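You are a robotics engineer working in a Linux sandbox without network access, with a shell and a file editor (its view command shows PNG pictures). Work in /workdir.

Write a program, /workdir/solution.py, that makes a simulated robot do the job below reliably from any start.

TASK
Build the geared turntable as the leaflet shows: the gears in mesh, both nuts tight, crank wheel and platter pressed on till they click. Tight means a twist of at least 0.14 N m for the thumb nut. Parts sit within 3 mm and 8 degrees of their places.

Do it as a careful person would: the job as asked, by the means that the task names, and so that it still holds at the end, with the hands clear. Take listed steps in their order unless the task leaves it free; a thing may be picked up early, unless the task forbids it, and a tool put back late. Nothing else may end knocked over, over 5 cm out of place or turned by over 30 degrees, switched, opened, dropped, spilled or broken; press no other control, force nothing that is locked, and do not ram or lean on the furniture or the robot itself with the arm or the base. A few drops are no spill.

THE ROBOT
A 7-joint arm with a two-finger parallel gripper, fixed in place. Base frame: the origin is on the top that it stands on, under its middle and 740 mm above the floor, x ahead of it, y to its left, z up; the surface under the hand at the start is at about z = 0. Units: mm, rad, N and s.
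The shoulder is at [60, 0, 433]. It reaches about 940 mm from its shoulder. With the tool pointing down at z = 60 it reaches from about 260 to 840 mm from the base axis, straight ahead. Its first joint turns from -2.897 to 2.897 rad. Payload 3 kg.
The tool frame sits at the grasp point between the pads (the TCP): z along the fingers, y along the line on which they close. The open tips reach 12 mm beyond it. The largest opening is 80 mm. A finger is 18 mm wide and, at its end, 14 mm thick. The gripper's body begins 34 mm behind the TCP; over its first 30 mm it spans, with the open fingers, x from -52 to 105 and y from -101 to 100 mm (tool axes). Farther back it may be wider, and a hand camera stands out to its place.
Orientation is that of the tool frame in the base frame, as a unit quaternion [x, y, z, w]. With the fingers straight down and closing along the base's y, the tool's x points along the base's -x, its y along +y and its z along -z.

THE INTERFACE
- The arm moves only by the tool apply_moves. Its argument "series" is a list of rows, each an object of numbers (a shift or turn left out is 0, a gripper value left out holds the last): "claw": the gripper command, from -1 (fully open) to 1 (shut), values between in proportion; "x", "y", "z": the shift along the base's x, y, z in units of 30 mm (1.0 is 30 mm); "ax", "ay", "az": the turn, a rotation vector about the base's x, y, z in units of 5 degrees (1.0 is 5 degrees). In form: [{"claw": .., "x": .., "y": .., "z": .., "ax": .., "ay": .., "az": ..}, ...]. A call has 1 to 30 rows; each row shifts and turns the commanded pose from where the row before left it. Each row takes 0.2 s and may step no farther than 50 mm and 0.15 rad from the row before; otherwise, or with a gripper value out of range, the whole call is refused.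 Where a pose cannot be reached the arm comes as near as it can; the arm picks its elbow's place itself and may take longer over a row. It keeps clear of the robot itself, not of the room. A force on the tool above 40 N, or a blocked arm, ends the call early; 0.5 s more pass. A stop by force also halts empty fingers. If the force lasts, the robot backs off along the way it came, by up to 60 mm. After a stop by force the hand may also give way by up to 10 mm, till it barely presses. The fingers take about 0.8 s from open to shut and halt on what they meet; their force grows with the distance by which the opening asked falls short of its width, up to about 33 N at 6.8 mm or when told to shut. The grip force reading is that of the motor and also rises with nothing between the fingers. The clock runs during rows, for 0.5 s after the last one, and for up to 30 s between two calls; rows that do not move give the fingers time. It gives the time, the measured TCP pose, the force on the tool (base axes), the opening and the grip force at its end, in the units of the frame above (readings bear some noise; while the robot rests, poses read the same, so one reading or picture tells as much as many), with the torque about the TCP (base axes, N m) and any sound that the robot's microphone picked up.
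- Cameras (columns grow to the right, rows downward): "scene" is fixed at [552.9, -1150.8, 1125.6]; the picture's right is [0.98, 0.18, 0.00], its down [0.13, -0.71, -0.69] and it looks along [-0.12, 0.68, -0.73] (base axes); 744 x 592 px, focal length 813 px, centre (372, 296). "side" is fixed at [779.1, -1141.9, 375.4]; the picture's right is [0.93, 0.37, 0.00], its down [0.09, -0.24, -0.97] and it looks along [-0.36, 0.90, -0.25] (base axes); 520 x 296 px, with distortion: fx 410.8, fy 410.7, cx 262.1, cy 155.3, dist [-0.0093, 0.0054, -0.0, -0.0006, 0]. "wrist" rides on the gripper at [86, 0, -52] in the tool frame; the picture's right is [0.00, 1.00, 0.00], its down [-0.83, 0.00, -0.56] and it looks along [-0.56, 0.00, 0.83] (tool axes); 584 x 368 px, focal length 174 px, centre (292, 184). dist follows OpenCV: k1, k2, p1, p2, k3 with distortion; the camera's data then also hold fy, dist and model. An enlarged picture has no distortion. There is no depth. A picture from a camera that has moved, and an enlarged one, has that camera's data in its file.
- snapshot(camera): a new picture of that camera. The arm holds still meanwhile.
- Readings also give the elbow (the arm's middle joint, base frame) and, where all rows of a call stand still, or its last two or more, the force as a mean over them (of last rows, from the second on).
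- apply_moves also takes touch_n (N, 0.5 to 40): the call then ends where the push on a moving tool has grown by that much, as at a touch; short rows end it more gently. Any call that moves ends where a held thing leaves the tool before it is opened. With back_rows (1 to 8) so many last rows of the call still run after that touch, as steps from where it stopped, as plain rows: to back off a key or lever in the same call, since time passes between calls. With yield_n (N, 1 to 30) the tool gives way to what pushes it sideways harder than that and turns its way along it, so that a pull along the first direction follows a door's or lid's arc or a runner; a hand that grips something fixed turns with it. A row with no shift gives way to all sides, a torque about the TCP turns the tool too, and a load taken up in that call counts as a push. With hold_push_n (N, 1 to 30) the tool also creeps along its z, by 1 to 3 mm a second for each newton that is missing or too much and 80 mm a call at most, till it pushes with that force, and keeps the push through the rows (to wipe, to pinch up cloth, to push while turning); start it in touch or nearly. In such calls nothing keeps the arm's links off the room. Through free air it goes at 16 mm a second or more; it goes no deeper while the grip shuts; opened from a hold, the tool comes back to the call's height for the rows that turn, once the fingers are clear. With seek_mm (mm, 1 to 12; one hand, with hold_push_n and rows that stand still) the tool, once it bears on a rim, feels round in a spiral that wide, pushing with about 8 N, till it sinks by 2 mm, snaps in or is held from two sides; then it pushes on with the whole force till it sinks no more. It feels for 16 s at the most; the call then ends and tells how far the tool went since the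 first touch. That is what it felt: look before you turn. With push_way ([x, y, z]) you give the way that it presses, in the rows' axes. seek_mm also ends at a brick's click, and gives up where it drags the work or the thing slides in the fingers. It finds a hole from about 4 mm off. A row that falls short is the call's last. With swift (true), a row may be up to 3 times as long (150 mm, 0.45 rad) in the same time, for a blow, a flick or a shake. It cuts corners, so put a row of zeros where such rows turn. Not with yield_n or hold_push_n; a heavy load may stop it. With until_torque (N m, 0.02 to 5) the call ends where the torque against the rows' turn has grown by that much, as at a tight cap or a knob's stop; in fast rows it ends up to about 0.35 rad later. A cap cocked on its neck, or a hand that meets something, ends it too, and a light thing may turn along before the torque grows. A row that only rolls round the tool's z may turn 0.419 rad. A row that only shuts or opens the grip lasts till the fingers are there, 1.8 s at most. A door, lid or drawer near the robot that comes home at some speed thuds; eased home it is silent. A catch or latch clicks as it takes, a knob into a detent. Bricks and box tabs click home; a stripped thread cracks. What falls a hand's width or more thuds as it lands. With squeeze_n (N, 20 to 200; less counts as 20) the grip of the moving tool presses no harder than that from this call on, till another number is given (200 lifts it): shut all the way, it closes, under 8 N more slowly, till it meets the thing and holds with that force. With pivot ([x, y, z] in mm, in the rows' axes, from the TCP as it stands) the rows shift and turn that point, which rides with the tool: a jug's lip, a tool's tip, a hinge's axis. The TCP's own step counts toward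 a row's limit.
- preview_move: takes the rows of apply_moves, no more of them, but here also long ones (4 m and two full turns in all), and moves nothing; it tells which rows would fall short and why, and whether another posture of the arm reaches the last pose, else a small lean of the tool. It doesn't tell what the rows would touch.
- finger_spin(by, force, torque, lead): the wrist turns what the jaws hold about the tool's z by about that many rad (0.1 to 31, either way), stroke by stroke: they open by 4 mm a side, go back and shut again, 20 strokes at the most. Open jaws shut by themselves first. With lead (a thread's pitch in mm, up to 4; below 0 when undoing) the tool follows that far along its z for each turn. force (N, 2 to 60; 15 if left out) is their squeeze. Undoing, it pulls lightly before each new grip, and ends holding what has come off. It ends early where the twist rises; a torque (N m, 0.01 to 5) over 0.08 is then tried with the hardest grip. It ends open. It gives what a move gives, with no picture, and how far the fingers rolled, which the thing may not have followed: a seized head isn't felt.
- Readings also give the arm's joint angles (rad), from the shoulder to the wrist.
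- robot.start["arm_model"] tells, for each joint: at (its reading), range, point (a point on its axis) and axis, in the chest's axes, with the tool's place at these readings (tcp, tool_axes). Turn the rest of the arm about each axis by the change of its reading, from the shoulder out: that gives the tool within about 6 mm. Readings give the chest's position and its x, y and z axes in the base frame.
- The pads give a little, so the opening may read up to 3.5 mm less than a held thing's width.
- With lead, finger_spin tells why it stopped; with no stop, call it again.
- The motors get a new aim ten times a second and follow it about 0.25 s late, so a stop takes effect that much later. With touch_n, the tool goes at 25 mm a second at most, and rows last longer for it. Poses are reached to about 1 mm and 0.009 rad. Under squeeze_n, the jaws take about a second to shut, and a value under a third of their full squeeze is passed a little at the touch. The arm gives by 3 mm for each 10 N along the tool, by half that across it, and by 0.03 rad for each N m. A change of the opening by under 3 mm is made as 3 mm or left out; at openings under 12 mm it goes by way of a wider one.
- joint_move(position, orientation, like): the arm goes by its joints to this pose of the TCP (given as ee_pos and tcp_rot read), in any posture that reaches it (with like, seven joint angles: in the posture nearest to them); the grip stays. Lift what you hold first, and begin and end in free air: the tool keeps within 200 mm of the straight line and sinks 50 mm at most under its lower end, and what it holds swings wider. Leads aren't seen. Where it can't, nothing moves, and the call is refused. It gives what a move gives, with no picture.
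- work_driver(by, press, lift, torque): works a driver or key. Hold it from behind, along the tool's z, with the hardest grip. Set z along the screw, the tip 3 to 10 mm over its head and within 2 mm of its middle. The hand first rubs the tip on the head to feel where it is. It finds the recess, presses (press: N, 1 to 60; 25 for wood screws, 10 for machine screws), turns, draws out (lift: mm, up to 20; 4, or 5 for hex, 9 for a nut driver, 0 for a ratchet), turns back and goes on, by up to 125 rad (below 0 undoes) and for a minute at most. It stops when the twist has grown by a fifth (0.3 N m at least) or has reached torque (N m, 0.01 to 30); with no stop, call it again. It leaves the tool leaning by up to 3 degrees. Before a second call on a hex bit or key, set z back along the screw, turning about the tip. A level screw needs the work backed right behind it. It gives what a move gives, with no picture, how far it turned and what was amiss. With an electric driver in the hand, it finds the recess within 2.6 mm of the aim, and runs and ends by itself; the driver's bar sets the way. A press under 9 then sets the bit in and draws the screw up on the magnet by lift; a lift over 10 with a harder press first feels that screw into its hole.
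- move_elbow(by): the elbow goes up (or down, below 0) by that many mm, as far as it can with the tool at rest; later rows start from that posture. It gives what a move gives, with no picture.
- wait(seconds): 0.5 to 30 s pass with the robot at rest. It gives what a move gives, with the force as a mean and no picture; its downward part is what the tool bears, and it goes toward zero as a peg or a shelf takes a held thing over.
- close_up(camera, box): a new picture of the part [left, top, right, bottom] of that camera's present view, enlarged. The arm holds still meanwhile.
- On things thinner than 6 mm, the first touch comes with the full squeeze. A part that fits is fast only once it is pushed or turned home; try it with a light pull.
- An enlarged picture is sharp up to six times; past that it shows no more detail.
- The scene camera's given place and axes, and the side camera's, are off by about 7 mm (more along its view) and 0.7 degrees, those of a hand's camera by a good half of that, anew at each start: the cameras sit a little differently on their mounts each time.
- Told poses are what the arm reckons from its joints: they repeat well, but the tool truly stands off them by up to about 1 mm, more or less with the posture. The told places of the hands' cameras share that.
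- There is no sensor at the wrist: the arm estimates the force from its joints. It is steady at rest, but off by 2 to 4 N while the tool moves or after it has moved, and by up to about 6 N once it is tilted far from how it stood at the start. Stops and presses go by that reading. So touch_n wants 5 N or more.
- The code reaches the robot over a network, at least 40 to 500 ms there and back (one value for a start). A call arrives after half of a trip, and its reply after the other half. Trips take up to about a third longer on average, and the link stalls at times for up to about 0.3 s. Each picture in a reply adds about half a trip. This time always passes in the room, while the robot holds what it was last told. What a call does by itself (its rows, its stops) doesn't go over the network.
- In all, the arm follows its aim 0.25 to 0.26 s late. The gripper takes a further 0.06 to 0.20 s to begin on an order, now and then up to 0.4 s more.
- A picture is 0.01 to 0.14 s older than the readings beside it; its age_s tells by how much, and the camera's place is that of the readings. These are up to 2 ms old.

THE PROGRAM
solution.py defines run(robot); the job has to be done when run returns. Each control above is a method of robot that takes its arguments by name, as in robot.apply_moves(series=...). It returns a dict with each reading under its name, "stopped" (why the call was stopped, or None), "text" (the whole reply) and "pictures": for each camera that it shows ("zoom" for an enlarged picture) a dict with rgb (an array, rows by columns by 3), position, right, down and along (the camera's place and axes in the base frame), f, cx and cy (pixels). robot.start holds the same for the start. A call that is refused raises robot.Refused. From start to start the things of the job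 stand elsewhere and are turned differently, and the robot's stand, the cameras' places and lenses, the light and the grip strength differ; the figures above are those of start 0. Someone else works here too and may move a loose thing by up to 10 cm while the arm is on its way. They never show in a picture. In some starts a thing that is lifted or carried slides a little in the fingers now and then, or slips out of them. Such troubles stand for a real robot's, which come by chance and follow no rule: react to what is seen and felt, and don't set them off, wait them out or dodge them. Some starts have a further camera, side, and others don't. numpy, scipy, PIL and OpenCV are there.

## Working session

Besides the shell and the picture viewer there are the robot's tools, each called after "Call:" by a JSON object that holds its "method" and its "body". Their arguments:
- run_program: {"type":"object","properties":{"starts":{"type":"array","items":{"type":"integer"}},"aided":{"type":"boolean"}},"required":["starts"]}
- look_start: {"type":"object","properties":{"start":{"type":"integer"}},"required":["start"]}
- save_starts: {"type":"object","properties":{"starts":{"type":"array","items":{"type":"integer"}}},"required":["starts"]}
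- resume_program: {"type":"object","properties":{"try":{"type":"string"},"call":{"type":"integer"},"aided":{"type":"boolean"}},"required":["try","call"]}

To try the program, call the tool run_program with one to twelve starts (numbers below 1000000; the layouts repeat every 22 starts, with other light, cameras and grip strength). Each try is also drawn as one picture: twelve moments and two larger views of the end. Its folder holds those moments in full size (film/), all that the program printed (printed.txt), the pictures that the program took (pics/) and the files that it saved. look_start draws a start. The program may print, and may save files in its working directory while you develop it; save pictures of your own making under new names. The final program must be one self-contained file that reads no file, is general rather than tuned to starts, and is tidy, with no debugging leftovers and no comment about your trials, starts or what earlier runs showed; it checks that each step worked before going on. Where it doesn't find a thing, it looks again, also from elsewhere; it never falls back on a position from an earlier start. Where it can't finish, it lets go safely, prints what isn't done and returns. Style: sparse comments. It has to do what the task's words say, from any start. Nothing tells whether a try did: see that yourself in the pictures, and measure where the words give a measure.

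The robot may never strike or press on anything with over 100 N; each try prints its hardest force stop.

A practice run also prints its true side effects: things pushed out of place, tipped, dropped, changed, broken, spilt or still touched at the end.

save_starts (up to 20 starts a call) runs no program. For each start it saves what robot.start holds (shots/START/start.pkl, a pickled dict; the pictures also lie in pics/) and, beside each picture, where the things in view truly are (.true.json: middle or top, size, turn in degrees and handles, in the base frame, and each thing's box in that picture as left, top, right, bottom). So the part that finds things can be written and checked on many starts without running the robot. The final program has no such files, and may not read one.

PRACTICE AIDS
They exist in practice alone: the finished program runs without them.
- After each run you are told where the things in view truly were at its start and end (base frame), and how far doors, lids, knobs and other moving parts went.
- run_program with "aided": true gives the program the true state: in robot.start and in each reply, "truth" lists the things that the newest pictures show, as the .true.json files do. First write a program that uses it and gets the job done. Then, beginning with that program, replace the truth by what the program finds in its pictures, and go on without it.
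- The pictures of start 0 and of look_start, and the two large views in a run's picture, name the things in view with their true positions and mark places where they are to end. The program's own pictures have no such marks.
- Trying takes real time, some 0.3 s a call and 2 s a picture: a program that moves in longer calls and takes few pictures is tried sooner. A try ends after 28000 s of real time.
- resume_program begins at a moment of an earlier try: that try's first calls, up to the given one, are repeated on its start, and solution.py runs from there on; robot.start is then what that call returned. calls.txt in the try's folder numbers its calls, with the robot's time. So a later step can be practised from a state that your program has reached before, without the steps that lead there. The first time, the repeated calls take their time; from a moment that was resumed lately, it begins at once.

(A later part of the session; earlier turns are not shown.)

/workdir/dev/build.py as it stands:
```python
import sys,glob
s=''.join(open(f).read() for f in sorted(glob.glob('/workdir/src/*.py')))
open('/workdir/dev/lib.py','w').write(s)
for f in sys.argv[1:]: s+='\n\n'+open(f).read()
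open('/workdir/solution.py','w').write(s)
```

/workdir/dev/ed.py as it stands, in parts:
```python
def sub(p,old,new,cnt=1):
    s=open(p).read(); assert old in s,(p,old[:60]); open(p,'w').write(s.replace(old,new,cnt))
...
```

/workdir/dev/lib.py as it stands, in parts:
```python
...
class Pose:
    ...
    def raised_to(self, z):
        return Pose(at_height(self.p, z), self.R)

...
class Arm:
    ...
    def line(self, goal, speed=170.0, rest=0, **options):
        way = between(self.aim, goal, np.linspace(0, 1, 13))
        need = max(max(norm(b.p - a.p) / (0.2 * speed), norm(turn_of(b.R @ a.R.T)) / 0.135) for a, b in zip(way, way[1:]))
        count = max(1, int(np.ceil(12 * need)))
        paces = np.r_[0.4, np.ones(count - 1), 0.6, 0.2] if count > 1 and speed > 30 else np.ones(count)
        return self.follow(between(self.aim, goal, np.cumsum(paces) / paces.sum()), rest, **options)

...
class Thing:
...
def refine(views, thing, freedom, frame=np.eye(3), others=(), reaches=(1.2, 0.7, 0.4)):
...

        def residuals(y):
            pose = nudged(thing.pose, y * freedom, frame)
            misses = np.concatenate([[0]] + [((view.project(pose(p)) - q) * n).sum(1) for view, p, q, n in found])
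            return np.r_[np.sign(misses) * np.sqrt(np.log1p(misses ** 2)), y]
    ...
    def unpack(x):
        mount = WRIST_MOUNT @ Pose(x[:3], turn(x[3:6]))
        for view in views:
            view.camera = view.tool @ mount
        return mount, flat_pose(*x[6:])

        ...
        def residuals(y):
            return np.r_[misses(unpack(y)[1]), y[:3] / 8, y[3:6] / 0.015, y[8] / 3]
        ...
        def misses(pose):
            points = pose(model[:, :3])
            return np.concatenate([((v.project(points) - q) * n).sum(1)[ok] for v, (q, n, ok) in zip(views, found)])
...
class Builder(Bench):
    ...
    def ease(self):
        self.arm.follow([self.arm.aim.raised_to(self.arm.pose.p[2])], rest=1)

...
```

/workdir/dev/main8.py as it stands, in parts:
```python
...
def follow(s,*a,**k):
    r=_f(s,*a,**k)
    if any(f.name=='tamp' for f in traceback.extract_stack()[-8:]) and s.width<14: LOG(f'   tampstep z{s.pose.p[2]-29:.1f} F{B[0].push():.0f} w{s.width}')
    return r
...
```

```bash
cd /workdir && cat src/a_core.py && cat dev/main8.py dev/trace.py dev/main5.py dev/keep.py
```

```text
"""Builds the geared turntable in the order of the leaflet. Units: mm, rad, N."""
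import contextlib
import itertools
from dataclasses import dataclass

import cv2
import numpy as np
from scipy.optimize import least_squares
from scipy.spatial.transform import Rotation

PI = np.pi
DEG = PI / 180
UP = np.array([0.0, 0.0, 1.0])
FLIP = np.diag([1.0, -1.0, -1.0])
SHOULDER = np.array([60.0, 0.0, 433.0])
TIP = 12.0
LEAST_STRETCH, MOST_STRETCH = 216.0, 716.0


class Trouble(Exception):
    """A step did not work."""


class Missing(Trouble):
    """A thing was looked for in vain."""


# A fit that is given a picture with nothing usable in it fails with one of the library errors.
SETBACKS = (Trouble, ValueError, IndexError, cv2.error)


def norm(v, axis=None):
    return np.linalg.norm(v, axis=axis)


def unit(v):
    return np.asarray(v, float) / norm(v)


def wrap(angle, period=2 * PI):
    return (angle + period / 2) % period - period / 2


def turn(vector):
    return Rotation.from_rotvec(vector).as_matrix()


def turn_of(matrix):
    return Rotation.from_matrix(matrix).as_rotvec()


def about_z(angle):
    c, s = np.cos(angle), np.sin(angle)
    return np.array([[c, -s, 0], [s, c, 0], [0, 0, 1.0]])


def level(angle):
    return np.array([np.cos(angle), np.sin(angle), 0.0])


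def bearing_of(v):
    return np.arctan2(v[1], v[0])


def at_height(p, z):
    return np.array([p[0], p[1], z], float)


def swing(a, b):
    """The shortest turn from direction a to direction b."""
    axis = np.cross(a, b)
    s = norm(axis)
    if s < 1e-9:
        return np.zeros(3) if np.dot(a, b) > 0 else PI * unit(np.cross(a, [0.6, 0.8, 0.1]))
    return axis / s * np.arctan2(s, np.dot(a, b))


def azimuth(p):
    return bearing_of(p - SHOULDER)


def tool_axes(heading, lean=0.0):
    """Fingers down, camera side towards heading; a positive lean raises the camera side."""
    return about_z(heading) @ FLIP @ turn([0, lean, 0])


def split(R):
    tilt = swing(-UP, R[:, 2])
    return bearing_of(turn(-tilt) @ R[:, 0]), tilt


def wrist_roll(p, heading):
    """How far the wrist is rolled from where the camera faces the robot."""
    return wrap(heading - azimuth(p) - 225 * DEG) + 45 * DEG


@dataclass
class Pose:
    p: np.ndarray
    R: np.ndarray

    def __call__(self, points):
        return np.asarray(points, float) @ self.R.T + self.p

    def local(self, points):
        return (np.asarray(points, float) - self.p) @ self.R

    def __matmul__(self, other):
        return Pose(self(other.p), self.R @ other.R)

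    def inverse(self):
        return Pose(-self.p @ self.R, self.R.T)

    def shifted(self, by):
        return Pose(self.p + by, self.R)

    def raised_to(self, z):
        return Pose(at_height(self.p, z), self.R)

    @property
    def yaw(self):
        return bearing_of(self.R[:, 0])

    @property
    def tilt(self):
        return np.arccos(np.clip(self.R[2, 2], -1, 1))


def flat_pose(x, y, z, yaw):
    return Pose(np.array([x, y, z], float), about_z(yaw))


def outward(p):
    return level(azimuth(p))


def wrist_centre(pose):
    z = pose.R[:, 2]
    return pose.p - 210 * z - 88 * unit(outward(pose.p) - z * (z @ outward(pose.p)))


def stretch(pose):
    """The distance from the shoulder to the wrist, which the elbow's range bounds."""
    return norm(wrist_centre(pose) - SHOULDER)


def within_reach(pose):
    """The pose, pushed away from the robot as far as the folded elbow needs."""
    while stretch(pose) < LEAST_STRETCH:
        pose = pose.shifted(outward(pose.p) * 0.5)
    return pose


def between(a, b, shares):
    """Tool poses on the way from a to b: round the robot, and rolled the way that the wrist allows."""
    (h0, t0), (h1, t1) = split(a.R), split(b.R)
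    sweep = wrap(azimuth(b.p) - azimuth(a.p))
    roll = wrap(h1 - h0)
    if abs(roll) > 25 * DEG or abs(sweep) > 10 * DEG:
        roll = sweep + wrist_roll(b.p, h1) - wrist_roll(a.p, h0)
    end, t1 = SHOULDER + about_z(-sweep) @ (b.p - SHOULDER), about_z(-sweep) @ t1
    return [within_reach(Pose(SHOULDER + about_z(s * sweep) @ (a.p + s * (end - a.p) - SHOULDER),
                              turn(about_z(s * sweep) @ (t0 + s * (t1 - t0))) @ tool_axes(h0 + s * roll)))
            for s in shares]


class Arm:
    """Keeps track of the commanded and the measured pose."""

    def __init__(self, robot):
        self.robot = robot
        self.heard = ""
        self.read(robot.start)
        self.aim = self.pose

    def read(self, reply):
        self.reply = reply
        self.pose = Pose(np.array(reply["ee_pos"], float), Rotation.from_quat(reply["tcp_rot"]).as_matrix())
        self.force = np.array(reply.get("mean force", reply["wrist_force"]), float)
        self.width = reply["gripper_width"]
        self.stopped = reply["stopped"]
        self.heard += str(reply.get("heard", ""))

    def call(self, name, **options):
        try:
            self.read(getattr(self.robot, name)(**options))
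        except self.robot.Refused as refusal:
            raise Trouble(f"{name} was refused ({refusal})") from refusal
        return self.reply

    def rows(self, poses):
        """The rows through these poses, rounded as the controller rounds them, and where they end."""
        rows, at = [], self.aim
        for pose in poses:
            shift, twist = (pose.p - at.p).round(1), turn_of(pose.R @ at.R.T).round(3)
            rows.append(dict(zip(("x", "y", "z", "ax", "ay", "az"), np.r_[shift / 30, twist / (5 * DEG)].tolist())))
            at = Pose(at.p + shift, turn(twist) @ at.R)
        return rows, at

    def follow(self, poses, rest=0, **options):
        """Runs through the poses, one a row. Returns False where the arm was stopped on the way."""
        poses = list(poses) + [poses[-1]] * rest
        for k in range(0, len(poses), 30):
            start, chunk = self.aim, poses[k:k + 30]
            rows, end = self.rows(chunk)
            self.call("apply_moves", series=rows, **options)
            self.aim = end
            if self.stopped or "hold_push_n" in options or "yield_n" in options:
                self.aim = self.pose
            if self.stopped and "on the row's line" in self.stopped and norm(chunk[-1].p - start.p) > 1e-6:
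                way = unit(chunk[-1].p - start.p)
                self.aim = Pose(start.p + way * ((self.pose.p - start.p) @ way), start.R)
            if self.stopped:
                return False
        return True

    def line(self, goal, speed=170.0, rest=0, **options):
        way = between(self.aim, goal, np.linspace(0, 1, 13))
        need = max(max(norm(b.p - a.p) / (0.2 * speed), norm(turn_of(b.R @ a.R.T)) / 0.135) for a, b in zip(way, way[1:]))
        count = max(1, int(np.ceil(12 * need)))
        paces = np.r_[0.4, np.ones(count - 1), 0.6, 0.2] if count > 1 and speed > 30 else np.ones(count)
        return self.follow(between(self.aim, goal, np.cumsum(paces) / paces.sum()), rest, **options)

    def settle(self, goal, within=0.35, tries=4):
        """Closes the loop on the measured pose."""
        for _ in range(tries):
            shift, twist = goal.p - self.pose.p, turn_of(goal.R @ self.pose.R.T)
            if norm(shift[:2]) < within and abs(shift[2]) < 2 * within and norm(twist) < 0.006:
                break
            if norm(shift) > 12 or norm(twist) > 0.12:
                raise Trouble("the arm does not get to its aim")
            gain = 1.0 if norm(shift) > 1.5 else 0.6
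            self.follow([Pose(self.aim.p + gain * shift, turn(twist * 0.7) @ self.aim.R)], rest=2)
        self.aim = goal

    def roll(self, by, rate=0.4):
        count = int(np.ceil(abs(by) / rate))
        return not count or self.follow([Pose(self.aim.p, self.aim.R @ about_z(by * k / count)) for k in range(1, count + 1)])

    def unwind(self):
        """Rolls the wrist away from the ends of its range."""
        roll, (low, high) = self.reply["joint angles"][6], self.robot.start["arm_model"]["range"][6]
        self.roll(np.clip(roll, low + 0.7, high - 0.7) - roll, 0.14)

    def open_to(self, width, squeeze=200):
        """A stop by force halts the fingers, so they are told again."""
        for _ in range(2):
            self.call("apply_moves", series=[{"claw": float(np.clip(1 - width / 40, -1, 1))}], squeeze_n=squeeze)
            if not self.stopped:
                return
            self.aim = self.pose

    def reaches(self, goals):
        poses = [pose for a, b in zip([self.aim] + goals, goals) for pose in between(a, b, np.arange(1, 6) / 5)]
        try:
            return "every row is in reach" in self.robot.preview_move(series=self.rows(poses)[0])["text"]
        except self.robot.Refused:
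            return False
class Done(BaseException): pass
def run(robot):
    b=B[0]=Builder(Proxy(robot)); n=[0]; ins=Builder.inspect
    def inspect(s,st):
        r=ins(s,st); n[0]+=1
        if n[0]>MAXI: raise Done()
        return r
    Builder.inspect=inspect
    try:
        b.survey()
        for step in STEPS[:UPTO]: b.build(step)
    except (Exception,Done): print(traceback.format_exc()[-200:])
    print(len(b.room.built),'built; troubles',sum('TROUBLE' in l for l in LOGS),'t',b.arm.reply['time'])
    dump(b)
UPTO=2;MAXI=6
_f=Arm.follow
def follow(s,*a,**k):
    r=_f(s,*a,**k)
    if any(f.name=='tamp' for f in traceback.extract_stack()[-8:]) and s.width<14: LOG(f'   tampstep z{s.pose.p[2]-29:.1f} F{B[0].push():.0f} w{s.width}')
    return r
Arm.follow=follow
import traceback,time,sys
def trace(cls,name,fmt):
    f=getattr(cls,name)
    def g(self,*a,**k):
        r=f(self,*a,**k)
        try: t=fmt(self,r,*a,**k)
        except Exception as e: t='FMT '+repr(e)
        if t: LOG(t)
        return r
    setattr(cls,name,g)
LOGS=[];B=[None];TRUTH=[None];NC=[0]
class Proxy:
    def __init__(s,r): s.r=r; s.start=r.start; s.Refused=r.Refused
    def __getattr__(s,n):
        def g(**k):
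            NC[0]+=1; x=getattr(s.r,n)(**k)
            if x.get('pictures'): TRUTH[0]=x.get('truth')
            if n=='preview_move' and 'every row is in reach' not in x['text']: LOG('    preview '+x['text'][:170].replace('\n',' ')+f" q{np.round(B[0].arm.reply['joint angles'],2)}")
            return x
        return g
def LOG(t): LOGS.append(f"[{B[0].arm.reply['time']:.0f} c{NC[0]} v{len(SAVED)}] {t}")
def pv(P): return f'{P.p.round(1)} t{np.degrees(np.arcsin(P.R[:2,2])).round(1)} y{P.yaw/DEG:.1f}'
def tru(t):
    if not TRUTH[0]: return ''
    c=[e for e in TRUTH[0] if t.kind.name in e['name'] and not(t.kind is BRIDGE and 'pillar' in e['name'])]
    if not c: return ' T none'
    e=min(c,key=lambda e:norm(e['centre']-t.middle))
    return f" Terr{(t.middle-e['centre']).round(1)} y{e['yaw']:.0f} t{e['tilt']}"
KEYS={'stops so far','stopped','text','time','ee_pos','tcp_rot','wrist_force','mean force','torque','gripper_width','grasp_force','joint angles','elbow','pictures','truth','chest position','chest axes',"joints allow a turn about the tool's z of"}
def on_call(s,r,name,**k):
    x={a:b for a,b in r.items() if a not in KEYS and not a.startswith('stopped')}
    st=r['stopped'] and r['stopped'].replace('the force on the tool changed by as much as was asked','touch').replace('stopped in ','').split('; the commanded')[0][:150]
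    if st or x or name!='apply_moves': return f"   {sys._getframe(3).f_code.co_name}/{sys._getframe(4).f_code.co_name} {name if name!='apply_moves' else ''} {st} {x or ''} p{s.pose.p} F{s.force.round()} w{s.width}"
trace(Arm,'call',on_call)
def on_look(s,v,*a):
    b=B[0];keep(sys._getframe(2).f_code.co_name,v,held=b.held and (b.held.kind.name,b.held.pose.p,b.held.pose.R),truth=TRUTH[0],base=b.room.base and (b.room.base.pose.p,b.room.base.pose.R),built=[(t.kind.name,t.pose.p,t.pose.R) for t in b.room.built],call=NC[0],loose=[(t.kind.name,t.pose.p,t.pose.R) for t in b.room.loose])
trace(Eyes,'look',on_look)
def ti(s,*a):
    Exception.__init__(s,*a); LOG('TROUBLE '+str(a[0])[:200]+' @'+'<'.join(f.name for f in traceback.extract_stack()[::-1][1:12] if f.name not in('g','run','<module>','_run_code','_run_module_as_main')))
Trouble.__init__=ti
trace(Bench,'calibrate',lambda s,r:f'CAL {(WRIST_MOUNT.inverse()@s.eyes.mount).p} {turn_of((WRIST_MOUNT.inverse()@s.eyes.mount).R)*1e3} base {pv(s.room.base.pose)}')
trace(Bench,'survey',lambda s,r:f'SURVEY leaflet {s.room.leaflet and s.room.leaflet.p.round()} n={len(s.room.loose)} '+' '.join(f'{t.kind.name[:3]}{t.kind.name.split()[-1][:2]}:{t.merit:.2f}' for t in s.room.loose))
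trace(Bench,'line_up',lambda s,r,k:f'LINEUP {k.name} {pv(r[0].pose)} m{r[0].merit:.2f} lean{norm(split(r[1].pose.R)[1])/DEG:.0f} plain{r[1].plain}'+tru(r[0]))
trace(Bench,'seen_in_hand',lambda s,r,*a,**k:f'  hand {pv(r.pose)} m{r.merit:.2f} was {s.held.pose.p.round(1)} w{s.arm.width}'+tru(Thing(r.kind,s.arm.pose@r.pose)))
trace(Bench,'set_aside',lambda s,r:f'ASIDE {r.round()}')
trace(Builder,'recover',lambda s,r,*a:f'RECOVERED')
trace(Bench,'examine',lambda s,r,k,p:f'EXAMINE {k.name} at {p.round()} -> '+(f'{r.middle.round(1)} ax{r.pose.R[:,2].round(2)} m{r.merit:.2f}'+tru(r) if r else 'None'))
trace(Bench,'first_in_reach',lambda s,r,c,k:f'  grasp {r.pose.p.round()} z{r.pose.R[:,2].round(2)} open{r.opening:.0f}' if not r.plain else None)
def fb(s,r,spread):
    c=s.room.base.pose.inverse()@r.pose; return f'  base{spread} {c.p[:2].round(2)} {c.yaw/DEG:.2f} m{r.merit:.2f}'
trace(Builder,'fit_base',fb)
trace(Builder,'lower',lambda s,r,z,**k:f'  lower {z}: {s.above(z):.1f} F{s.push():.0f}')
trace(Builder,'seek',lambda s,r,w:f'  SEEK foot{s.above(0):.1f} F{s.push():.0f}')
trace(Builder,'press',lambda s,r,z,f,*a:f'  press {z:.1f}: {s.above(z):.1f} F{s.push():.0f}/{f:.0f}')
trace(Builder,'stroke',lambda s,r,a,*x,**k:f"  STROKE {a} z{s.arm.pose.p[2]} F{s.arm.force.round()} q7 {s.arm.reply['joint angles'][6]}")
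trace(Builder,'turn_in',lambda s,r,a:f'  TURNIN foot{s.above(0):.1f}')
trace(Builder,'twist',lambda s,r:f'  TWIST {r:.3f}')
trace(Builder,'inspect',lambda s,r,st:f'INSPECT {st.kind.name} '+(f'{(s.room.base.pose.local(r.pose.p)-[st.x,0,st.z]).round(2)} y{r.pose.yaw/DEG:.1f} m{r.merit:.2f}'+tru(r) if r else 'None'))
def dump(b):
    open('log.txt','w').write('\n'.join(LOGS)+'\n')
    r=b.room
    pickle.dump(dict(views=SAVED,base=r.base and (r.base.pose.p,r.base.pose.R),mount=(b.eyes.mount.p,b.eyes.mount.R),leaflet=r.leaflet and (r.leaflet.p,r.leaflet.R),
        loose=[(t.kind.name,t.pose.p,t.pose.R) for t in r.loose],built=[(t.kind.name,t.pose.p,t.pose.R) for t in r.built]),open('data.pkl','wb'))
ARMED=[None];CUR=[None];RNG=[None]
class Done(BaseException): pass
class Inj(Proxy):
    def apply_moves(s,**k):
        rows=k['series']; f=Proxy.__getattr__(s,'apply_moves'); b=B[0]
        if b.arm.reply['time']>CAP: raise Done()
        if ARMED[0] and b.held and len(rows)>4 and 'touch_n' not in k:
            side=sum(abs(r.get('x',0))+abs(r.get('y',0)) for r in rows); up=sum(r.get('z',0) for r in rows)
            n=None
            if ARMED[0]=='lift' and up>2: n=int(RNG[0].integers(3,6))
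            if ARMED[0]=='carry' and side>1.5 and b.grasp.plain and up<2: n=int(RNG[0].integers(0,max(1,len(rows)-4)))
            if n is not None:
                how=ARMED[0]; ARMED[0]=None
                rows=[dict(r) for r in rows[:n+3]]; rows[n]['claw']=-0.3 if b.arm.width<35 else -1
                arm=b.arm; arm.read(f(series=rows)); arm.aim=arm.pose; LOG('DROPPED '+b.held.kind.name+f' {how} at {arm.pose.p.round()} base{b.room.base.pose.local(arm.pose.p)[:2].round()}'); b.held=None
                raise Trouble('injected')
        return f(**k)
def truths(kind): return str([(e['centre'],e['tilt']) for e in TRUTH[0] or [] if kind.name in e['name'] and not(kind is BRIDGE and 'pillar' in e['name']) or e['tilt']>10 and 'leaf' not in e['name']])
_scan=Bench.scan
def scan(s,*a):
    _scan(s,*a)
    if sys._getframe(1).f_code.co_name in('recover','rescue'): LOG(f'  TRUE {truths(CUR[0].kind)} count{s.count(CUR[0].kind)} '+str([round(float(t.merit),2) for t in s.room.loose if t.kind is CUR[0].kind]))
Bench.scan=scan
trace(Bench,'push_free',lambda s,r,t,sh:f'PUSHED {sh.shift.round()} to {r.round()}')
def quick_nut(s,step):
    s.lower(step.z,speed=5); LOG(f'  NUT left {s.above(step.z):.1f}'); s.fast=s.above(step.z)>3
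def run(robot):
    global SEATED
    b=B[0]=Builder(Inj(robot)); rng=RNG[0]=np.random.default_rng(int(robot.start['pictures']['scene']['rgb'].sum())+SEED)
    if not REAL: Builder.screw_down=quick_nut
    todo=rng.choice(15,NDROP,replace=False,p=np.array(WEIGHTS)/sum(WEIGHTS)); ok=[]
    try:
        b.survey()
        for k,step in enumerate(STEPS):
            CUR[0]=step; SEATED=7 if step.kind is NUT and not REAL else 2; t0=b.arm.reply['time']
            ARMED[0]=(('lift' if rng.random()<0.25 else 'carry') if k in todo else None)
            if not b.build(step): print('NOT FAST',step.kind.name)
            if k in todo: ok.append(f"{step.kind.name.split()[0][:4]}:{b.arm.reply['time']-t0:.0f}")
        b.withdraw()
    except (Exception,Done) as e: print('FAILED',CUR[0] and CUR[0].kind.name,traceback.format_exc()[-250:])
    print(len(b.room.built),'built; troubles',sum('TROUBLE' in l and 'inject' not in l for l in LOGS),'t',b.arm.reply['time'],*ok)
    dump(b)
SEED=3;NDROP=5;CAP=3400;REAL=False;WEIGHTS=[2,2,1.5,1.5,1.5,1,1,1,1.5,1.5,2,2,2,1.5,1.5]
SETBACKS=(Trouble,)
import pickle
SAVED=[]
np.set_printoptions(precision=2,suppress=True,linewidth=200)
def keep(tag,v,**k):
    SAVED.append(dict(tag=tag,rgb=cv2.imencode('.png',v.rgb)[1],f=v.f,cx=v.centre[0]+.5,cy=v.centre[1]+.5,tool=None if v.tool is None else (v.tool.p,v.tool.R),cam=(v.camera.p,v.camera.R),width=v.width,**k)); return v
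def revive(robot):
    robot.start['pictures']={n:robot.snapshot(camera=n)['pictures'][n] for n in('wrist','scene')}
```

```bash
cd /workdir && cat src/f_bench.py src/h_run.py
```

```text
# ---------------------------------------------------------------- finding and fetching

GOOD_FIT, SURE_FIT = 0.5, 0.62
SURVEY_HEIGHT = 310.0
STANDING = [3, 3, 1.5, 0, 0, 0.1]


class Bench:
    """Moves about over the table, finds the parts and picks them up."""

    def __init__(self, robot):
        self.robot, self.arm, self.room = robot, Arm(robot), Room()
        self.eyes = Eyes(robot, self.arm)
        self.held = self.grasp = self.target = self.workplace = None
        self.searched, self.tried = [], []

    def move(self, goal, **options):
        if not self.arm.line(goal, **options):
            raise Trouble(f"the arm was stopped ({self.arm.stopped})")

    def holding(self):
        return self.held is not None and self.arm.width > self.grasp.grip.width - 6

    def travel(self, goal):
        """Goes to a pose above the things by the lowest way that keeps clear."""
        arm, room, start = self.arm, self.room, self.arm.aim

        def gap(poses):
            return room.clearance(poses, arm.width, held=self.held)

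        hang = TIP if not self.held else max(TIP, (start.p - (start @ self.held.pose)(self.held.kind.hull))[:, 2].max())
        enough, best = min(10, gap([start, goal]) - 1), (0, None)
        short = norm(goal.p - start.p) < 30 and norm(turn_of(goal.R @ start.R.T)) < 0.3
        for z, detour in itertools.product((0, 76 + hang, 105 + hang, 200, SURVEY_HEIGHT), (False, True)):
            if (z == 0 and not short) or (detour and not room.base):
                continue
            way = [within_reach(pose.raised_to(max(z, pose.p[2]))) for pose in (start, goal)] + [goal]
            if detour:
                aside = [within_reach(pose.shifted(room.base.pose.R @ [0, -80, 0])) for pose in way[:2]]
                way[1:1] = aside
            way = [b for a, b in zip([start] + way, way) if norm(a.p - b.p) + norm(a.R - b.R) > 0.01] or [goal]
            least = gap([pose for a, b in zip([start] + way, way) for pose in between(a, b, np.linspace(0, 1, 14))])
            if least > best[0] and (short or arm.reaches(way)):
                best = (least, way)
                if least >= enough:
                    break
        if best[1] is None:
            raise Trouble("there is no clear way")
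        for pose in best[1]:
            self.move(pose, rest=2 * (pose is best[1][-1]))

    def right_posture(self):
        """Work close to the robot swings the elbow aside and winds the shoulder up; that is undone high over the table."""
        arm, way = self.arm, outward(self.arm.pose.p)
        aside = np.cross(UP, way) @ (np.array(arm.reply["elbow"]) - SHOULDER)
        if abs(aside) > 70 or abs(arm.reply["joint angles"][2]) > 1:
            high = Pose(at_height(SHOULDER + 450 * way, 400), tool_axes(bearing_of(way) + PI))
            self.move(within_reach(arm.aim.raised_to(high.p[2])))
            self.move(high, rest=2)
            arm.call("joint_move", position=high.p.tolist(), orientation=Rotation.from_matrix(high.R).as_quat().tolist(),
                     like=[float(bearing_of(way)), -0.25, 0, 2.45, 0, 0.95, 0])
            arm.aim = arm.pose

    def overlook(self, place):
        """Goes to where the hand camera has that place in view from high up."""
        radius = norm((place - SHOULDER)[:2]) + 20
        own = np.clip(radius, 400, 600)
        lean = np.clip(18 - (radius - own) / 6, 0, 25) * DEG
        self.right_posture()
        self.travel(Pose(at_height(SHOULDER + own * outward(place), SURVEY_HEIGHT), tool_axes(azimuth(place) + PI, lean)))

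    def home_heading(self):
        base = self.room.base.pose
        return min((base.yaw, base.yaw + PI), key=lambda h: abs(wrist_roll(base.p, h) - 25 * DEG))

    def locate_base(self):
        """Finds the base in a fixed camera or by a sweep of the hand camera, then looks at it from above."""
        if self.room.base:
            guesses = [self.room.base.pose @ flat_pose(x, y, 0, 0) for x, y in ((0, 0), (0, -110), (110, -110), (-110, -110))]
        else:
            self.move(self.arm.pose.raised_to(max(self.arm.pose.p[2], SURVEY_HEIGHT)))
            guesses = [find_base(view) for view in self.eyes.fixed.values()]
        sweep = [SHOULDER + 500 * level(a * DEG) for a in (0, 35, -35, 70, -70)]
        for place in [guess.p for guess in guesses if guess] + sweep:
            self.overlook(place)
            base = find_base(self.eyes.look(box_around(place, 170, 0, 60))) or find_base(self.eyes.look())
            if base:
                self.room.move_base(base.raised_to(self.room.level))
                return
        raise Trouble("the base is not to be seen")

    def calibrate(self):
        base, home, views = self.room.base.pose, self.home_heading(), []
        for roll, z, lean, back in ((0, 170, 0, 20), (-70, 110, 0, 20), (70, 110, 0, 20), (140, 120, 0, 20),
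                                    (0, 115, 20, 40), (0, 110, 0, 110), (0, 110, 0, -50)):
            heading = home + roll * DEG * (1 if wrist_roll(base.p, home) < 45 * DEG else -1)
            pose = Pose(at_height(base.p - back * level(heading), z), tool_axes(heading, lean * DEG))
            if rolls_well(pose):
                self.travel(pose)
                for x in (-55, 55):
                    views.append(self.eyes.look(base([(x + a, y, h) for a in (-48, 48) for y, h in ((-45, 10), (3, 64))])))
        self.eyes.mount, base = calibrate(views, base)
        self.room.move_base(base)
        self.room.level = base.p[2]

    def measure_site(self):
        self.room.base = self.room.leaflet = None
        self.locate_base()
        base, views = self.room.base.pose, []
        for x in (-260, 260, 0):
            self.overlook(base([x, 0, 0]))
            views.append(self.eyes.look())
        self.room.leaflet = find_leaflet(views, base)
        self.calibrate()

    def survey(self):
        for left in (2, 1, 0):
            try:
                self.measure_site()
                break
            except SETBACKS:
                if not left:
                    raise
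        for x in (0, -260, 260):
            self.overlook(self.room.base.pose([x, -20, 0]))
            self.scan()

    def in_play(self, thing):
        """Whether a part can stand on the table at that place."""
        room = self.room
        return room.in_bounds(thing.middle) and room.distance(thing.middle[None], room.loose + room.rest)[0] > 3

    def note(self, thing):
        """Enters a part in the room, in place of whatever was thought to be there."""
        room = self.room
        room.loose = [t for t in room.loose if t.distance(thing.middle) > 3 and thing.distance(t.middle) > 3] + [thing]
        if thing.kind is BRIDGE and thing.pose.p[2] > REST_TOP / 2 and not room.rest:
            room.rest = rest_under(thing)

    def identify(self, guesses):
        """Enlarges a patch and fits the parts that it may be."""
        first = guesses[0]
        view = self.eyes.look(max(guesses, key=lambda t: t.kind.radius).surround(12))
        nearer = [t for t in sightings(view) if norm(t.middle - first.middle) < 12 + 0.3 * first.kind.radius]
        kinds = {(t.kind, round(t.pose.p[2])): t for t in (nearer or guesses)[::-1]}
        fits = [(match_standing(view, Thing(t.kind, t.pose.shifted(self.room.level * UP))), t.merit) for t in kinds.values()]
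        best, _ = max(fits, key=lambda fit: fit[0].merit + 0.2 * fit[1])
        if best.merit > GOOD_FIT:
            self.note(best)

    def scan(self, points=None):
        """Brings what is known of the loose parts up to date with what the hand camera sees."""
        view, room = self.eyes.look(points), self.room
        bare = np.minimum(colours(view)["wood"], 1 - spots(view))
        for thing in list(room.loose):
            core = thing.middle + 0.5 * (thing.pose(thing.kind.hull) - thing.middle)
            if in_sight(view, core).all() and sample(bare, view.project(core)).mean() > 0.75:
                room.loose.remove(thing)

        def is_at(thing, sighting):
            apart = norm(view.project(thing.middle) - view.project(sighting.middle)) / view.scale(thing.middle)
            return thing.kind.colour == sighting.kind.colour and apart < 5 + 0.05 * thing.kind.radius

        seen = [t for t in sightings(view) if self.in_play(t)]
        while seen:
            same = [t for t in seen if norm(t.middle - seen[0].middle) < 8 + 0.3 * seen[0].kind.radius]
            seen = [t for t in seen if t not in same]
            inside = any(k.kind.radius > 1.5 * same[0].kind.radius and k.distance(same[0].middle) < 10 for k in room.loose)
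            if not inside and not any(is_at(k, t) for k in room.loose for t in same):
                self.identify(same)

    def count(self, kind):
        return sum(t.kind is kind for t in self.room.loose)

    def examine(self, kind, place):
        """Fits a part in any attitude to what lies at that place, as seen from three sides."""
        views, size = [], kind.radius + kind.height / 2
        for pose in viewpoints(place, size):
            with contextlib.suppress(Trouble):
                self.travel(pose)
                views.append(self.eyes.look(box_around(place, size + 35, place[2] - 15, place[2] + 20)))
            if sum(in_sight(view, place) for view in views) == 3:
                break
        return match_fallen(views, self.room, kind, place) if len(views) > 1 else None

    def remeasure(self, around):
        """Follows the parts near that place, which a falling thing or the fingers may have nudged."""
        for thing in self.room.loose:
            if thing.distance(at_height(around, 5)) < 60:
                fit = match_standing(self.eyes.look(thing.surround(12)), thing, 10)
                if fit.merit > SURE_FIT and norm(fit.middle - thing.middle) > 2:
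                    thing.pose = fit.pose
                    self.room.rest += rest_under(fit) * (thing.kind is BRIDGE and fit.pose.p[2] > REST_TOP / 2)

    def fallen_in_view(self, kind, around):
        """A part of that kind that the hand camera sees out of place; no spot is examined for ever."""
        self.room.fallen = None
        self.remeasure(around)
        views = [self.eyes.look(box_around(around, 150, 0, 40)), self.eyes.look()]
        found = [entry for view in views for entry in strays(view, self.room, kind)]
        places = [place for _, place in sorted(found, key=lambda entry: entry[0] + norm((entry[1] - around)[:2]) / 150)]
        fresh = (place for place in places if sum(norm((place - other)[:2]) < 12 for other in self.searched) < 3)
        for place in itertools.islice(fresh, 4):
            self.searched.append(place)
            thing = self.examine(kind, place)
            if thing and (thing.pose.tilt > 20 * DEG or norm((thing.pose.p - self.workplace)[:2]) > 5):
                return thing
            self.searched += [place] * 2

    def push_free(self, thing, shove):
        arm = self.arm
        arm.line(arm.aim.shifted(shove.shift), speed=25, rest=1, touch_n=12)
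        place = thing.middle + arm.pose.p - shove.pose.p
        self.move(arm.aim.shifted(-3 * unit(shove.shift)), speed=20)
        self.move(backed(arm.aim, STANDOFF), speed=60)
        self.grasp = self.room.fallen = None
        arm.open_to(80)
        return place

    def take_up(self, thing, grasp):
        self.grip(grasp, thing.kind)
        self.held, self.room.fallen = held_by(grasp.pose, thing), None
        self.move(self.arm.aim.shifted(4 * UP), speed=20)
        self.move(grasp.way[0], speed=60, rest=1)
        return self.set_aside()

    def untried(self, grasp):
        return all(norm(grasp.pose.p - pose.p) > 6 or norm(turn_of(grasp.pose.R @ pose.R.T)) > 0.25 for pose in self.tried)

    def rescue(self, kind, around):
        """Rests a fallen part as upright as the hand can, till it stands; one that is hemmed in is pushed free first."""
        room, known = self.room, self.count(kind)
        for _ in range(6):
            thing = self.fallen_in_view(kind, around)
            if not thing:
                return
            room.fallen = thing
            holds = itertools.islice(filter(self.untried, fallen_grasps(room, thing)), 25)
            grasp = self.first_in_reach(itertools.chain(holds, filter(self.untried, shoves(room, thing))), kind)
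            self.tried.append(grasp.pose)
            self.close_in(grasp)
            around = self.push_free(thing, grasp) if isinstance(grasp, Shove) else self.take_up(thing, grasp)
            self.overlook(around)
            self.scan()
            if self.count(kind) > known:
                return

    def find(self, kind):
        """A loose part of that kind; where none is known, the table is searched."""
        base = self.room.base.pose
        places = [base([x, y, 0]) for y in (-20, -200, 160) for x in (0, -300, 300)]
        while not self.count(kind):
            if not places:
                raise Missing(f"no {kind.name} is to be seen")
            place = places.pop(0)
            self.overlook(place)
            self.scan()
            if not self.count(kind):
                self.rescue(kind, place)
        return min((t for t in self.room.loose if t.kind is kind), key=lambda t: abs(norm((t.pose.p - SHOULDER)[:2]) - 500))

    def can_take(self, grasp):
        way = grasp.way
        return self.arm.reaches([within_reach(way[0].raised_to(max(way[0].p[2], self.arm.aim.p[2]))), way[0], way[3], way[-1]])

    def first_in_reach(self, choice, kind):
        for grasp in filter(self.can_take, itertools.islice(choice, 40)):
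            return grasp
        raise Trouble(f"the {kind.name} can't be reached")

    def line_up(self, kind):
        """Brings the open hand over a part of that kind, as seen from there."""
        room = self.room
        for _ in range(6):
            thing = self.target = self.find(kind)
            grasp = self.first_in_reach(grasps(room, thing, self.arm.aim), kind)
            self.travel(grasp.way[0])
            self.arm.open_to(80)
            self.scan(box_around(thing.pose.p, 130, 0, 30))
            view = self.eyes.look(thing.surround(9))
            fit = match_standing(view, thing)
            room.loose = [t for t in room.loose if t is not thing]
            if fit.merit > GOOD_FIT:
                self.note(fit)
                twist = about_z(wrap(fit.pose.yaw - thing.pose.yaw, grasp.grip.period) if grasp.grip.period else 0)
                grasp.pose = Pose(fit.pose.p + twist @ (grasp.pose.p - thing.pose.p), twist @ grasp.pose.R)
                if room.clearance(grasp.way, grasp.opening, fit) > 0 and self.can_take(grasp):
                    return fit, grasp, view
        raise Trouble(f"the {kind.name} does not stay in view")

    def close_in(self, grasp):
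        arm, way = self.arm, grasp.way
        self.travel(way[0])
        arm.open_to(grasp.opening)
        self.grasp = grasp
        self.move(way[1], rest=1)
        arm.settle(way[1], 0.8)
        if not arm.follow(grasp.along(np.r_[np.linspace(0.36, 0.65, 6), np.linspace(0.685, 1, 10)]), 2, touch_n=10):
            raise Trouble("the fingers met something")
        arm.settle(grasp.pose, 0.6)

    def grip(self, grasp, kind):
        self.arm.open_to(0)
        if not -5 < self.arm.width - grasp.grip.width < 2:
            raise Trouble(f"the {kind.name} is not in the fingers")

    def pick(self, kind):
        arm = self.arm
        thing, grasp, above = self.line_up(kind)
        self.close_in(grasp)
        beside = self.eyes.look(thing.surround(5))
        freedom = np.multiply(STANDING, [1, 1, 1, 1, 1, kind.period > 0])
        fit = refine([above, beside], thing, freedom, reaches=(2, 1.2, 0.7, 0.4))
        if refine([beside], fit, freedom / 20).merit < 0.4:
            if grasp.plain:
                raise Trouble(f"the {kind.name} is no longer there")
            fit = thing
        self.room.loose.remove(thing)
        self.grip(grasp, kind)
        local = arm.pose.inverse() @ fit.pose
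        self.held = Thing(kind, local.shifted([0, -local.p[1], 0]))
        self.held = self.seen_in_hand([0.7, 0.7, 0.05, 0.003, 0.003, 0.05])
        if kind is BRIDGE and fit.pose.p[2] > REST_TOP / 2:
            # Closing fingers may draw the rest along with the bridge.
            self.room.rest += rest_under(Thing(kind, arm.pose @ self.held.pose))
        arm.follow(grasp.along([0.965, 0.9, 0.8, 0.65, 0.5, 0.3, 0]), 2)
        self.check_hold()

    def seen_in_hand(self, freedom, search=False):
        tool, kind = self.arm.pose, self.held.kind
        guess = Thing(kind, tool @ self.held.pose)
        freedom = np.multiply(freedom, [1, 1, 1, 1, 1, kind.period > 0])
        view = self.eyes.look(guess.surround(8))
        fit = refine([view], guess, freedom, tool.R, reaches=(1.5, 0.8, 0.4))
        if search and fit.merit < self.held.merit - 0.12:
            slid = match(view, guess, grid_of(steps(6, 0.6), [0], np.arange(-7, 13, 0.6)),
                         grid_of([0], steps(15 * DEG, 3 * DEG), [0]), freedom, tool.R)
            fit = slid if slid.merit > fit.merit + 0.08 else fit
        return Thing(kind, tool.inverse() @ fit.pose, fit.merit)

    def check_hold(self):
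        """Follows a slide in the fingers; one view can't tell small shifts along its line of sight."""
        now = self.seen_in_hand([1.5, 0.7, 1.5, 0.02, 0.05, 0.05], search=True) if self.holding() else None
        if not now or now.merit < 0.45:
            raise Trouble("the part is not where it was gripped")
        slide, sight_line = now.middle - self.held.middle, unit(now.middle - self.eyes.mount.p)
        doubt = np.clip(slide[0] / sight_line[0], -1.3, 1.3) * sight_line
        if norm(slide - doubt) > 0.7 or norm(turn_of(now.pose.R @ self.held.pose.R.T)) > 2 * DEG:
            self.held = Thing(now.kind, now.pose.shifted(-doubt), now.merit)
        if norm(slide - doubt) > 3:
            self.grasp.plain = False

    def tool_for(self, place, heading, yaw=None, period=None):
        """The tool pose, near that heading, that stands the held part upright at place."""
        R = tool_axes(heading)
        R = turn(swing(R @ self.held.pose.R[:, 2], UP)) @ R
        if yaw is not None:
            R = about_z(wrap(yaw - bearing_of(R @ self.held.pose.R[:, 0]), period)) @ R
        return Pose(place - R @ self.held.pose.p, R)

    def settings(self):
        """Ways to rest the held part on a roomy spot: upright, or else where the next go can lean far enough."""
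        arm, room, held, opening = self.arm, self.room, self.held, self.grasp.opening

        def clear(way, **options):
            return attainable(way[-1]) and room.clearance(way, opening, **options) > 1.5

        def graded(place, R, height):
            down = Grasp(Pose(place - at_height(R @ held.pose.p, -height), R), self.grasp.grip, opening, False)
            if clear([down.pose], held=held) and clear(down.way, held=held):
                rested = down.pose @ held.pose
                fall = bearing_of(rested.R[:, 2])
                again = Pose(place + held.kind.height / 2 * level(fall) + 13 * UP, tool_axes(fall, -22 * DEG))
                return 60 * (rested.tilt > 12 * DEG and not clear([again])), down

        places = room.base.pose(grid_of(steps(300, 20), np.arange(-200, 61, 20), [0]))
        gaps = room.distance(places + 5 * UP) - min(held.kind.radius, 40)
        radii = norm((places - SHOULDER)[:, :2], axis=1)
        costs = norm(places - arm.aim.p, axis=1) / 10 + np.maximum(0, 65 - gaps) + np.maximum(0, abs(radii - 520) - 130)
        heading = split(arm.aim.R)[0] - azimuth(arm.aim.p)
        options = [(4 * unsteady + costs[k] + abs(roll), places[k], about_z(heading + azimuth(places[k]) + roll) @ R, height)
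                   for unsteady, R, height in rests(held, opening)
                   for k in np.argsort(costs)[:60] for roll in np.arange(-3, 5) * PI / 4]
        return cheapest_first(options, graded)

    def set_aside(self):
        """Rests the held part on a free spot where it can be taken from straight above, and tells where."""
        arm, held = self.arm, self.held
        down = self.first_in_reach(self.settings(), held.kind)
        self.travel(down.way[0])
        self.move(down.pose.shifted(14 * UP), speed=80, rest=1)
        arm.settle(down.pose.shifted(5 * UP), 0.8)
        arm.line(down.pose.shifted(-2 * UP), speed=5, rest=1, touch_n=7)
        rested = down.pose @ held.pose
        if rested.tilt < 3 * DEG:
            self.note(Thing(held.kind, flat_pose(*rested.p[:2], self.room.level, rested.yaw), 1.0))
        self.held = self.grasp = None
        arm.open_to(down.opening)
        arm.follow(down.way[-2::-1], 1)
        return rested.p

    def fetch(self, kind):
        """Ends with such a part held squarely, by way of a free spot where it lay awkwardly."""
        self.pick(kind)
        for _ in range(3):
            if self.grasp.plain:
                return
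            self.set_aside()
            self.pick(kind)
        raise Trouble(f"the {kind.name} can't be taken squarely")


def run(robot):
    builder, undone = Builder(robot), []
    try:
        builder.survey()
        for step in STEPS:
            if not builder.build(step):
                undone.append(f"{step.kind.name} (on its seat, but not felt to be fast)")
    except SETBACKS as trouble:
        print(f"Stopped because {trouble}.")
    builder.withdraw()
    undone += [step.kind.name for step in STEPS[len(builder.room.built):]]
    print(f"Not done: {', '.join(undone)}." if undone else "The turntable is built.")
```

```bash
cd /workdir && cat dev/ed.py dev/lg.py && ls runs | tail -5 && ls runs/047* | head -20 && for d in runs/047_*; do echo $d; grep -E "ease|tampstep|press" $d/log.txt | head -30; done | head -120
```

```text
def sub(p,old,new,cnt=1):
    s=open(p).read(); assert old in s,(p,old[:60]); open(p,'w').write(s.replace(old,new,cnt))
def span(p,a,b,new):
    s=open(p).read(); i=s.index(a); j=s.index(b,i) if b else len(s); open(p,'w').write(s[:i]+new+s[j:])
A,B_,C,D,E_,F,G,H=['/workdir/src/'+n for n in 'a_core.py b_view.py c_parts.py d_site.py e_plan.py f_bench.py g_build.py h_run.py'.split()]
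import sys,re
run=sys.argv[1]; pat=sys.argv[2] if len(sys.argv)>2 else 'TROUBLE'
lo,hi=(map(int,sys.argv[3].split('-')) if len(sys.argv)>3 else (0,1e9))
for l in open(f'/workdir/runs/{run}/log.txt'):
    l=re.sub(r",? ?'stops so far': '[^']*'","",l.rstrip())
    if re.search(r"\S+/\S+  None \{\}",l): continue
    l=l.replace('it sank and bears again, or is held from two sides','sank').replace("'the tool went since the first touch': ",'').replace('the twist at the wrist rose to the torque asked for','twist').replace('the torque grew by the amount asked','torque')
    m=re.match(r'\[(\d+) c(\d+)',l)
    if m and lo<=int(m[2])<=hi and re.search(pat,l): print(re.sub(' +',' ',l)[:190])
047_start54
047_start59
047_start64
047_start68
047_start75
runs/047_start102:
calls.txt
data.pkl
film
film.png
log.txt
pics
printed.txt
solution.py

runs/047_start104:
calls.txt
data.pkl
film
film.png
log.txt
pics
printed.txt
solution.py

runs/047_start102
[174 c125 v57]   press 10.0: -0.3 F18/22
[184 c132 v57]    tampstep z0.6 F5 w11.5
[186 c133 v57]    tampstep z0.4 F10 w11.5
[188 c134 v57]    tampstep z-0.2 F17 w11.5
[189 c135 v57]    tampstep z-1.2 F20 w11.5
[191 c136 v57]    tampstep z-1.2 F28 w11.5
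[193 c137 v57]    tampstep z-1.3 F30 w11.5
[194 c138 v57]    tampstep z-1.3 F36 w11.5
[194 c138 v57]   press 7.0: 2.4 F36/32
[196 c139 v57]    follow/ease  row 2: the force on the tool passed its limit at 42 N (the readings are from after the stop)  p[ 477.1 -151.7   28.3] F[-0.  1.  0.] w11.5
[336 c236 v79]   press 10.0: 0.1 F18/22
[350 c245 v79]    tampstep z0.5 F2 w11.5
[352 c246 v79]    tampstep z0.4 F7 w11.5
[354 c247 v79]    tampstep z0.3 F15 w11.5
[355 c248 v79]    tampstep z-0.7 F20 w11.5
[357 c249 v79]    tampstep z-1.3 F25 w11.5
[359 c250 v79]    tampstep z-1.3 F32 w11.5
[360 c251 v79]    tampstep z-1.3 F35 w11.5
[360 c251 v79]   press 7.0: 2.4 F35/32
runs/047_start104
[121 c123 v59]   press 10.0: 0.1 F16/22
[129 c129 v59]    tampstep z0.6 F1 w11.5
[130 c130 v59]    tampstep z0.1 F6 w11.5
[132 c131 v59]    tampstep z0.2 F14 w11.5
[133 c132 v59]    tampstep z-0.9 F17 w11.5
[134 c133 v59]    tampstep z-0.9 F23 w11.5
[136 c134 v59]    tampstep z-0.9 F26 w11.5
[137 c135 v59]    tampstep z-1.0 F31 w11.5
[139 c136 v59]    tampstep z-1.0 F34 w11.5
[139 c136 v59]   press 7.0: 1.6 F34/32
[222 c201 v69]   press 10.0: 0.1 F18/22
[234 c210 v69]    tampstep z1.1 F4 w11.5
[235 c211 v69]    tampstep z0.9 F11 w11.5
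[236 c212 v69]    tampstep z0.3 F16 w11.5
[238 c213 v69]    tampstep z-1.0 F18 w11.5
[239 c214 v69]    tampstep z-1.0 F21 w11.5
[241 c215 v69]    tampstep z-1.1 F27 w11.5
[242 c216 v69]    tampstep z-1.1 F30 w11.5
[243 c217 v69]    tampstep z-1.1 F35 w11.5
[243 c217 v69]   press 7.0: 1.5 F35/32
runs/047_start111
[203 c137 v56]   press 10.0: 0.4 F19/22
[214 c143 v56]    tampstep z0.7 F1 w11.8
[215 c144 v56]    tampstep z0.7 F7 w11.8
[217 c145 v56]    tampstep z0.6 F15 w11.8
[219 c146 v56]    tampstep z0.5 F20 w11.8
[220 c147 v56]    follow/press  row 3: the force on the tool passed its limit at 71 N (the readings are from after the stop)  p[ 477.8 -152.3   28.8] F[-3.  0. 11.] w11.9
[220 c147 v56]    tampstep z-0.2 F12 w11.9
[220 c147 v56]   press 7.0: 3.4 F12/32
[344 c224 v73]   press 10.0: 32.1 F22/22
[358 c233 v73]    tampstep z37.7 F1 w12.0
[360 c234 v73]    tampstep z37.7 F6 w12.0
[361 c235 v73]    tampstep z37.6 F14 w12.0
[363 c236 v73]    tampstep z37.5 F19 w12.0
[365 c237 v73]    tampstep z35.8 F24 w12.0
[367 c238 v73]    tampstep z33.8 F24 w12.0
[368 c239 v73]    tampstep z31.6 F24 w12.0
[370 c240 v73]    tampstep z28.8 F24 w12.0
[372 c241 v73]    tampstep z26.8 F23 w12.0
[373 c242 v73]    tampstep z24.0 F23 w12.0
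[375 c243 v73]    tampstep z21.1 F23 w12.0
[377 c244 v73]    tampstep z18.6 F23 w12.0
[379 c245 v73]    tampstep z16.6 F23 w12.0
[380 c246 v73]    tampstep z14.2 F23 w12.0
[382 c247 v73]    tampstep z11.2 F22 w12.2
[384 c248 v73]    tampstep z8.7 F22 w12.2
[386 c249 v73]    tampstep z6.0 F22 w12.2
[387 c250 v73]    tampstep z3.4 F22 w12.2
[389 c251 v73]    tampstep z1.3 F22 w12.2
[391 c252 v73]    tampstep z-0.5 F24 w12.2
[392 c253 v73]    tampstep z-0.5 F31 w12.2
runs/047_start54
[142 c129 v60]   press 10.0: 13.7 F22/22
[154 c138 v60]    tampstep z14.0 F-1 w11.7
[156 c139 v60]    tampstep z14.0 F4 w12.0
[157 c140 v60]    tampstep z14.0 F12 w12.0
[158 c141 v60]    tampstep z13.9 F18 w12.0
[160 c142 v60]    tampstep z12.0 F20 w12.0
[161 c143 v60]    tampstep z9.1 F19 w12.0
[163 c144 v60]    tampstep z6.9 F20 w12.0
[164 c145 v60]    tampstep z4.5 F20 w12.0
[166 c146 v60]    tampstep z2.3 F19 w12.0
[167 c147 v60]    tampstep z-0.3 F21 w12.0
[169 c148 v60]    tampstep z-0.3 F28 w12.0
[170 c149 v60]    tampstep z-0.3 F32 w12.0
[170 c149 v60]   press 7.0: 2.3 F32/32
[287 c245 v80]   press 10.0: 0.3 F14/22
[295 c250 v80]    tampstep z0.8 F0 w11.7
[296 c251 v80]    tampstep z0.5 F6 w11.7
[298 c252 v80]    tampstep z0.3 F14 w11.7
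[299 c253 v80]    tampstep z-0.2 F19 w11.7
[300 c254 v80]    tampstep z-0.2 F25 w11.7
[302 c255 v80]    tampstep z-0.3 F30 w11.7
[303 c256 v80]    tampstep z-0.3 F33 w11.7
[303 c256 v80]   press 7.0: 2.3 F33/32
runs/047_start59
[143 c112 v57]   press 10.0: 24.7 F22/22
[156 c121 v57]    tampstep z25.0 F-1 w11.9
[158 c122 v57]    tampstep z24.9 F4 w11.9
[160 c123 v57]    tampstep z24.8 F13 w11.9
[161 c124 v57]    tampstep z24.7 F19 w11.9
[163 c125 v57]    tampstep z22.7 F23 w11.9
[164 c126 v57]    tampstep z20.3 F22 w11.9
[166 c127 v57]    tampstep z17.4 F22 w11.9
[168 c128 v57]    tampstep z15.3 F22 w11.9
[169 c129 v57]    tampstep z12.5 F21 w11.9
[171 c130 v57]    tampstep z9.7 F22 w11.9
[172 c131 v57]    tampstep z7.7 F23 w11.9
[174 c132 v57]    tampstep z4.6 F23 w11.9
[176 c133 v57]    tampstep z2.7 F23 w11.9
[177 c134 v57]    tampstep z0.4 F21 w11.9
[179 c135 v57]    tampstep z-0.4 F29 w11.9
[180 c136 v57]    tampstep z-0.4 F31 w11.9
[182 c137 v57]    tampstep z-0.4 F34 w11.9
[182 c137 v57]   press 7.0: 2.7 F34/32
[183 c138 v57]    follow/ease  row 2: the force on the tool passed its limit at 45 N (the readings are from after the stop)  p[ 441.9 -115.8   28.7] F[-3.  1. 16.] w11.9
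[288 c207 v69]   press 10.0: -0.5 F19/22
[298 c213 v69]    tampstep z0.4 F3 w11.5
[299 c214 v69]    tampstep z0.3 F9 w11.5
```

```bash
cd /workdir && cat > /tmp/e1.py <<'EOF'
import sys; sys.path.insert(0,'/workdir/dev')
from ed import *
sub(D,"""        def residuals(y):
            return np.r_[misses(unpack(y)[1]), y[:3] / 8, y[3:6] / 0.015, y[8] / 3]""",
"""        def residuals(y):
            # The pictures tell the table's height poorly, so it is drawn firmly towards that of the robot's stand.
            return np.r_[misses(unpack(y)[1]), y[:3] / 8, y[3:6] / 0.015, np.full(100, y[8] / 1.5)]""")
sub(G,"""        self.arm.follow([self.arm.aim.raised_to(self.arm.pose.p[2])], rest=1)""",
"""        self.arm.line(self.arm.aim.raised_to(self.arm.pose.p[2]), speed=10, rest=1)""")
EOF
python3 /tmp/e1.py && python3 dev/build.py dev/keep.py dev/trace.py dev/main8.py && grep -n "trace(Builder,'press'" dev/trace.py && sed -i "s/lambda s,r,z,f,\*a:f'  press/lambda s,r,z,f,*a,**k:f'  press/" dev/trace.py && python3 dev/build.py dev/keep.py dev/trace.py dev/main8.py
```

```text
54:trace(Builder,'press',lambda s,r,z,f,*a:f'  press {z:.1f}: {s.above(z):.1f} F{s.push():.0f}/{f:.0f}')
```

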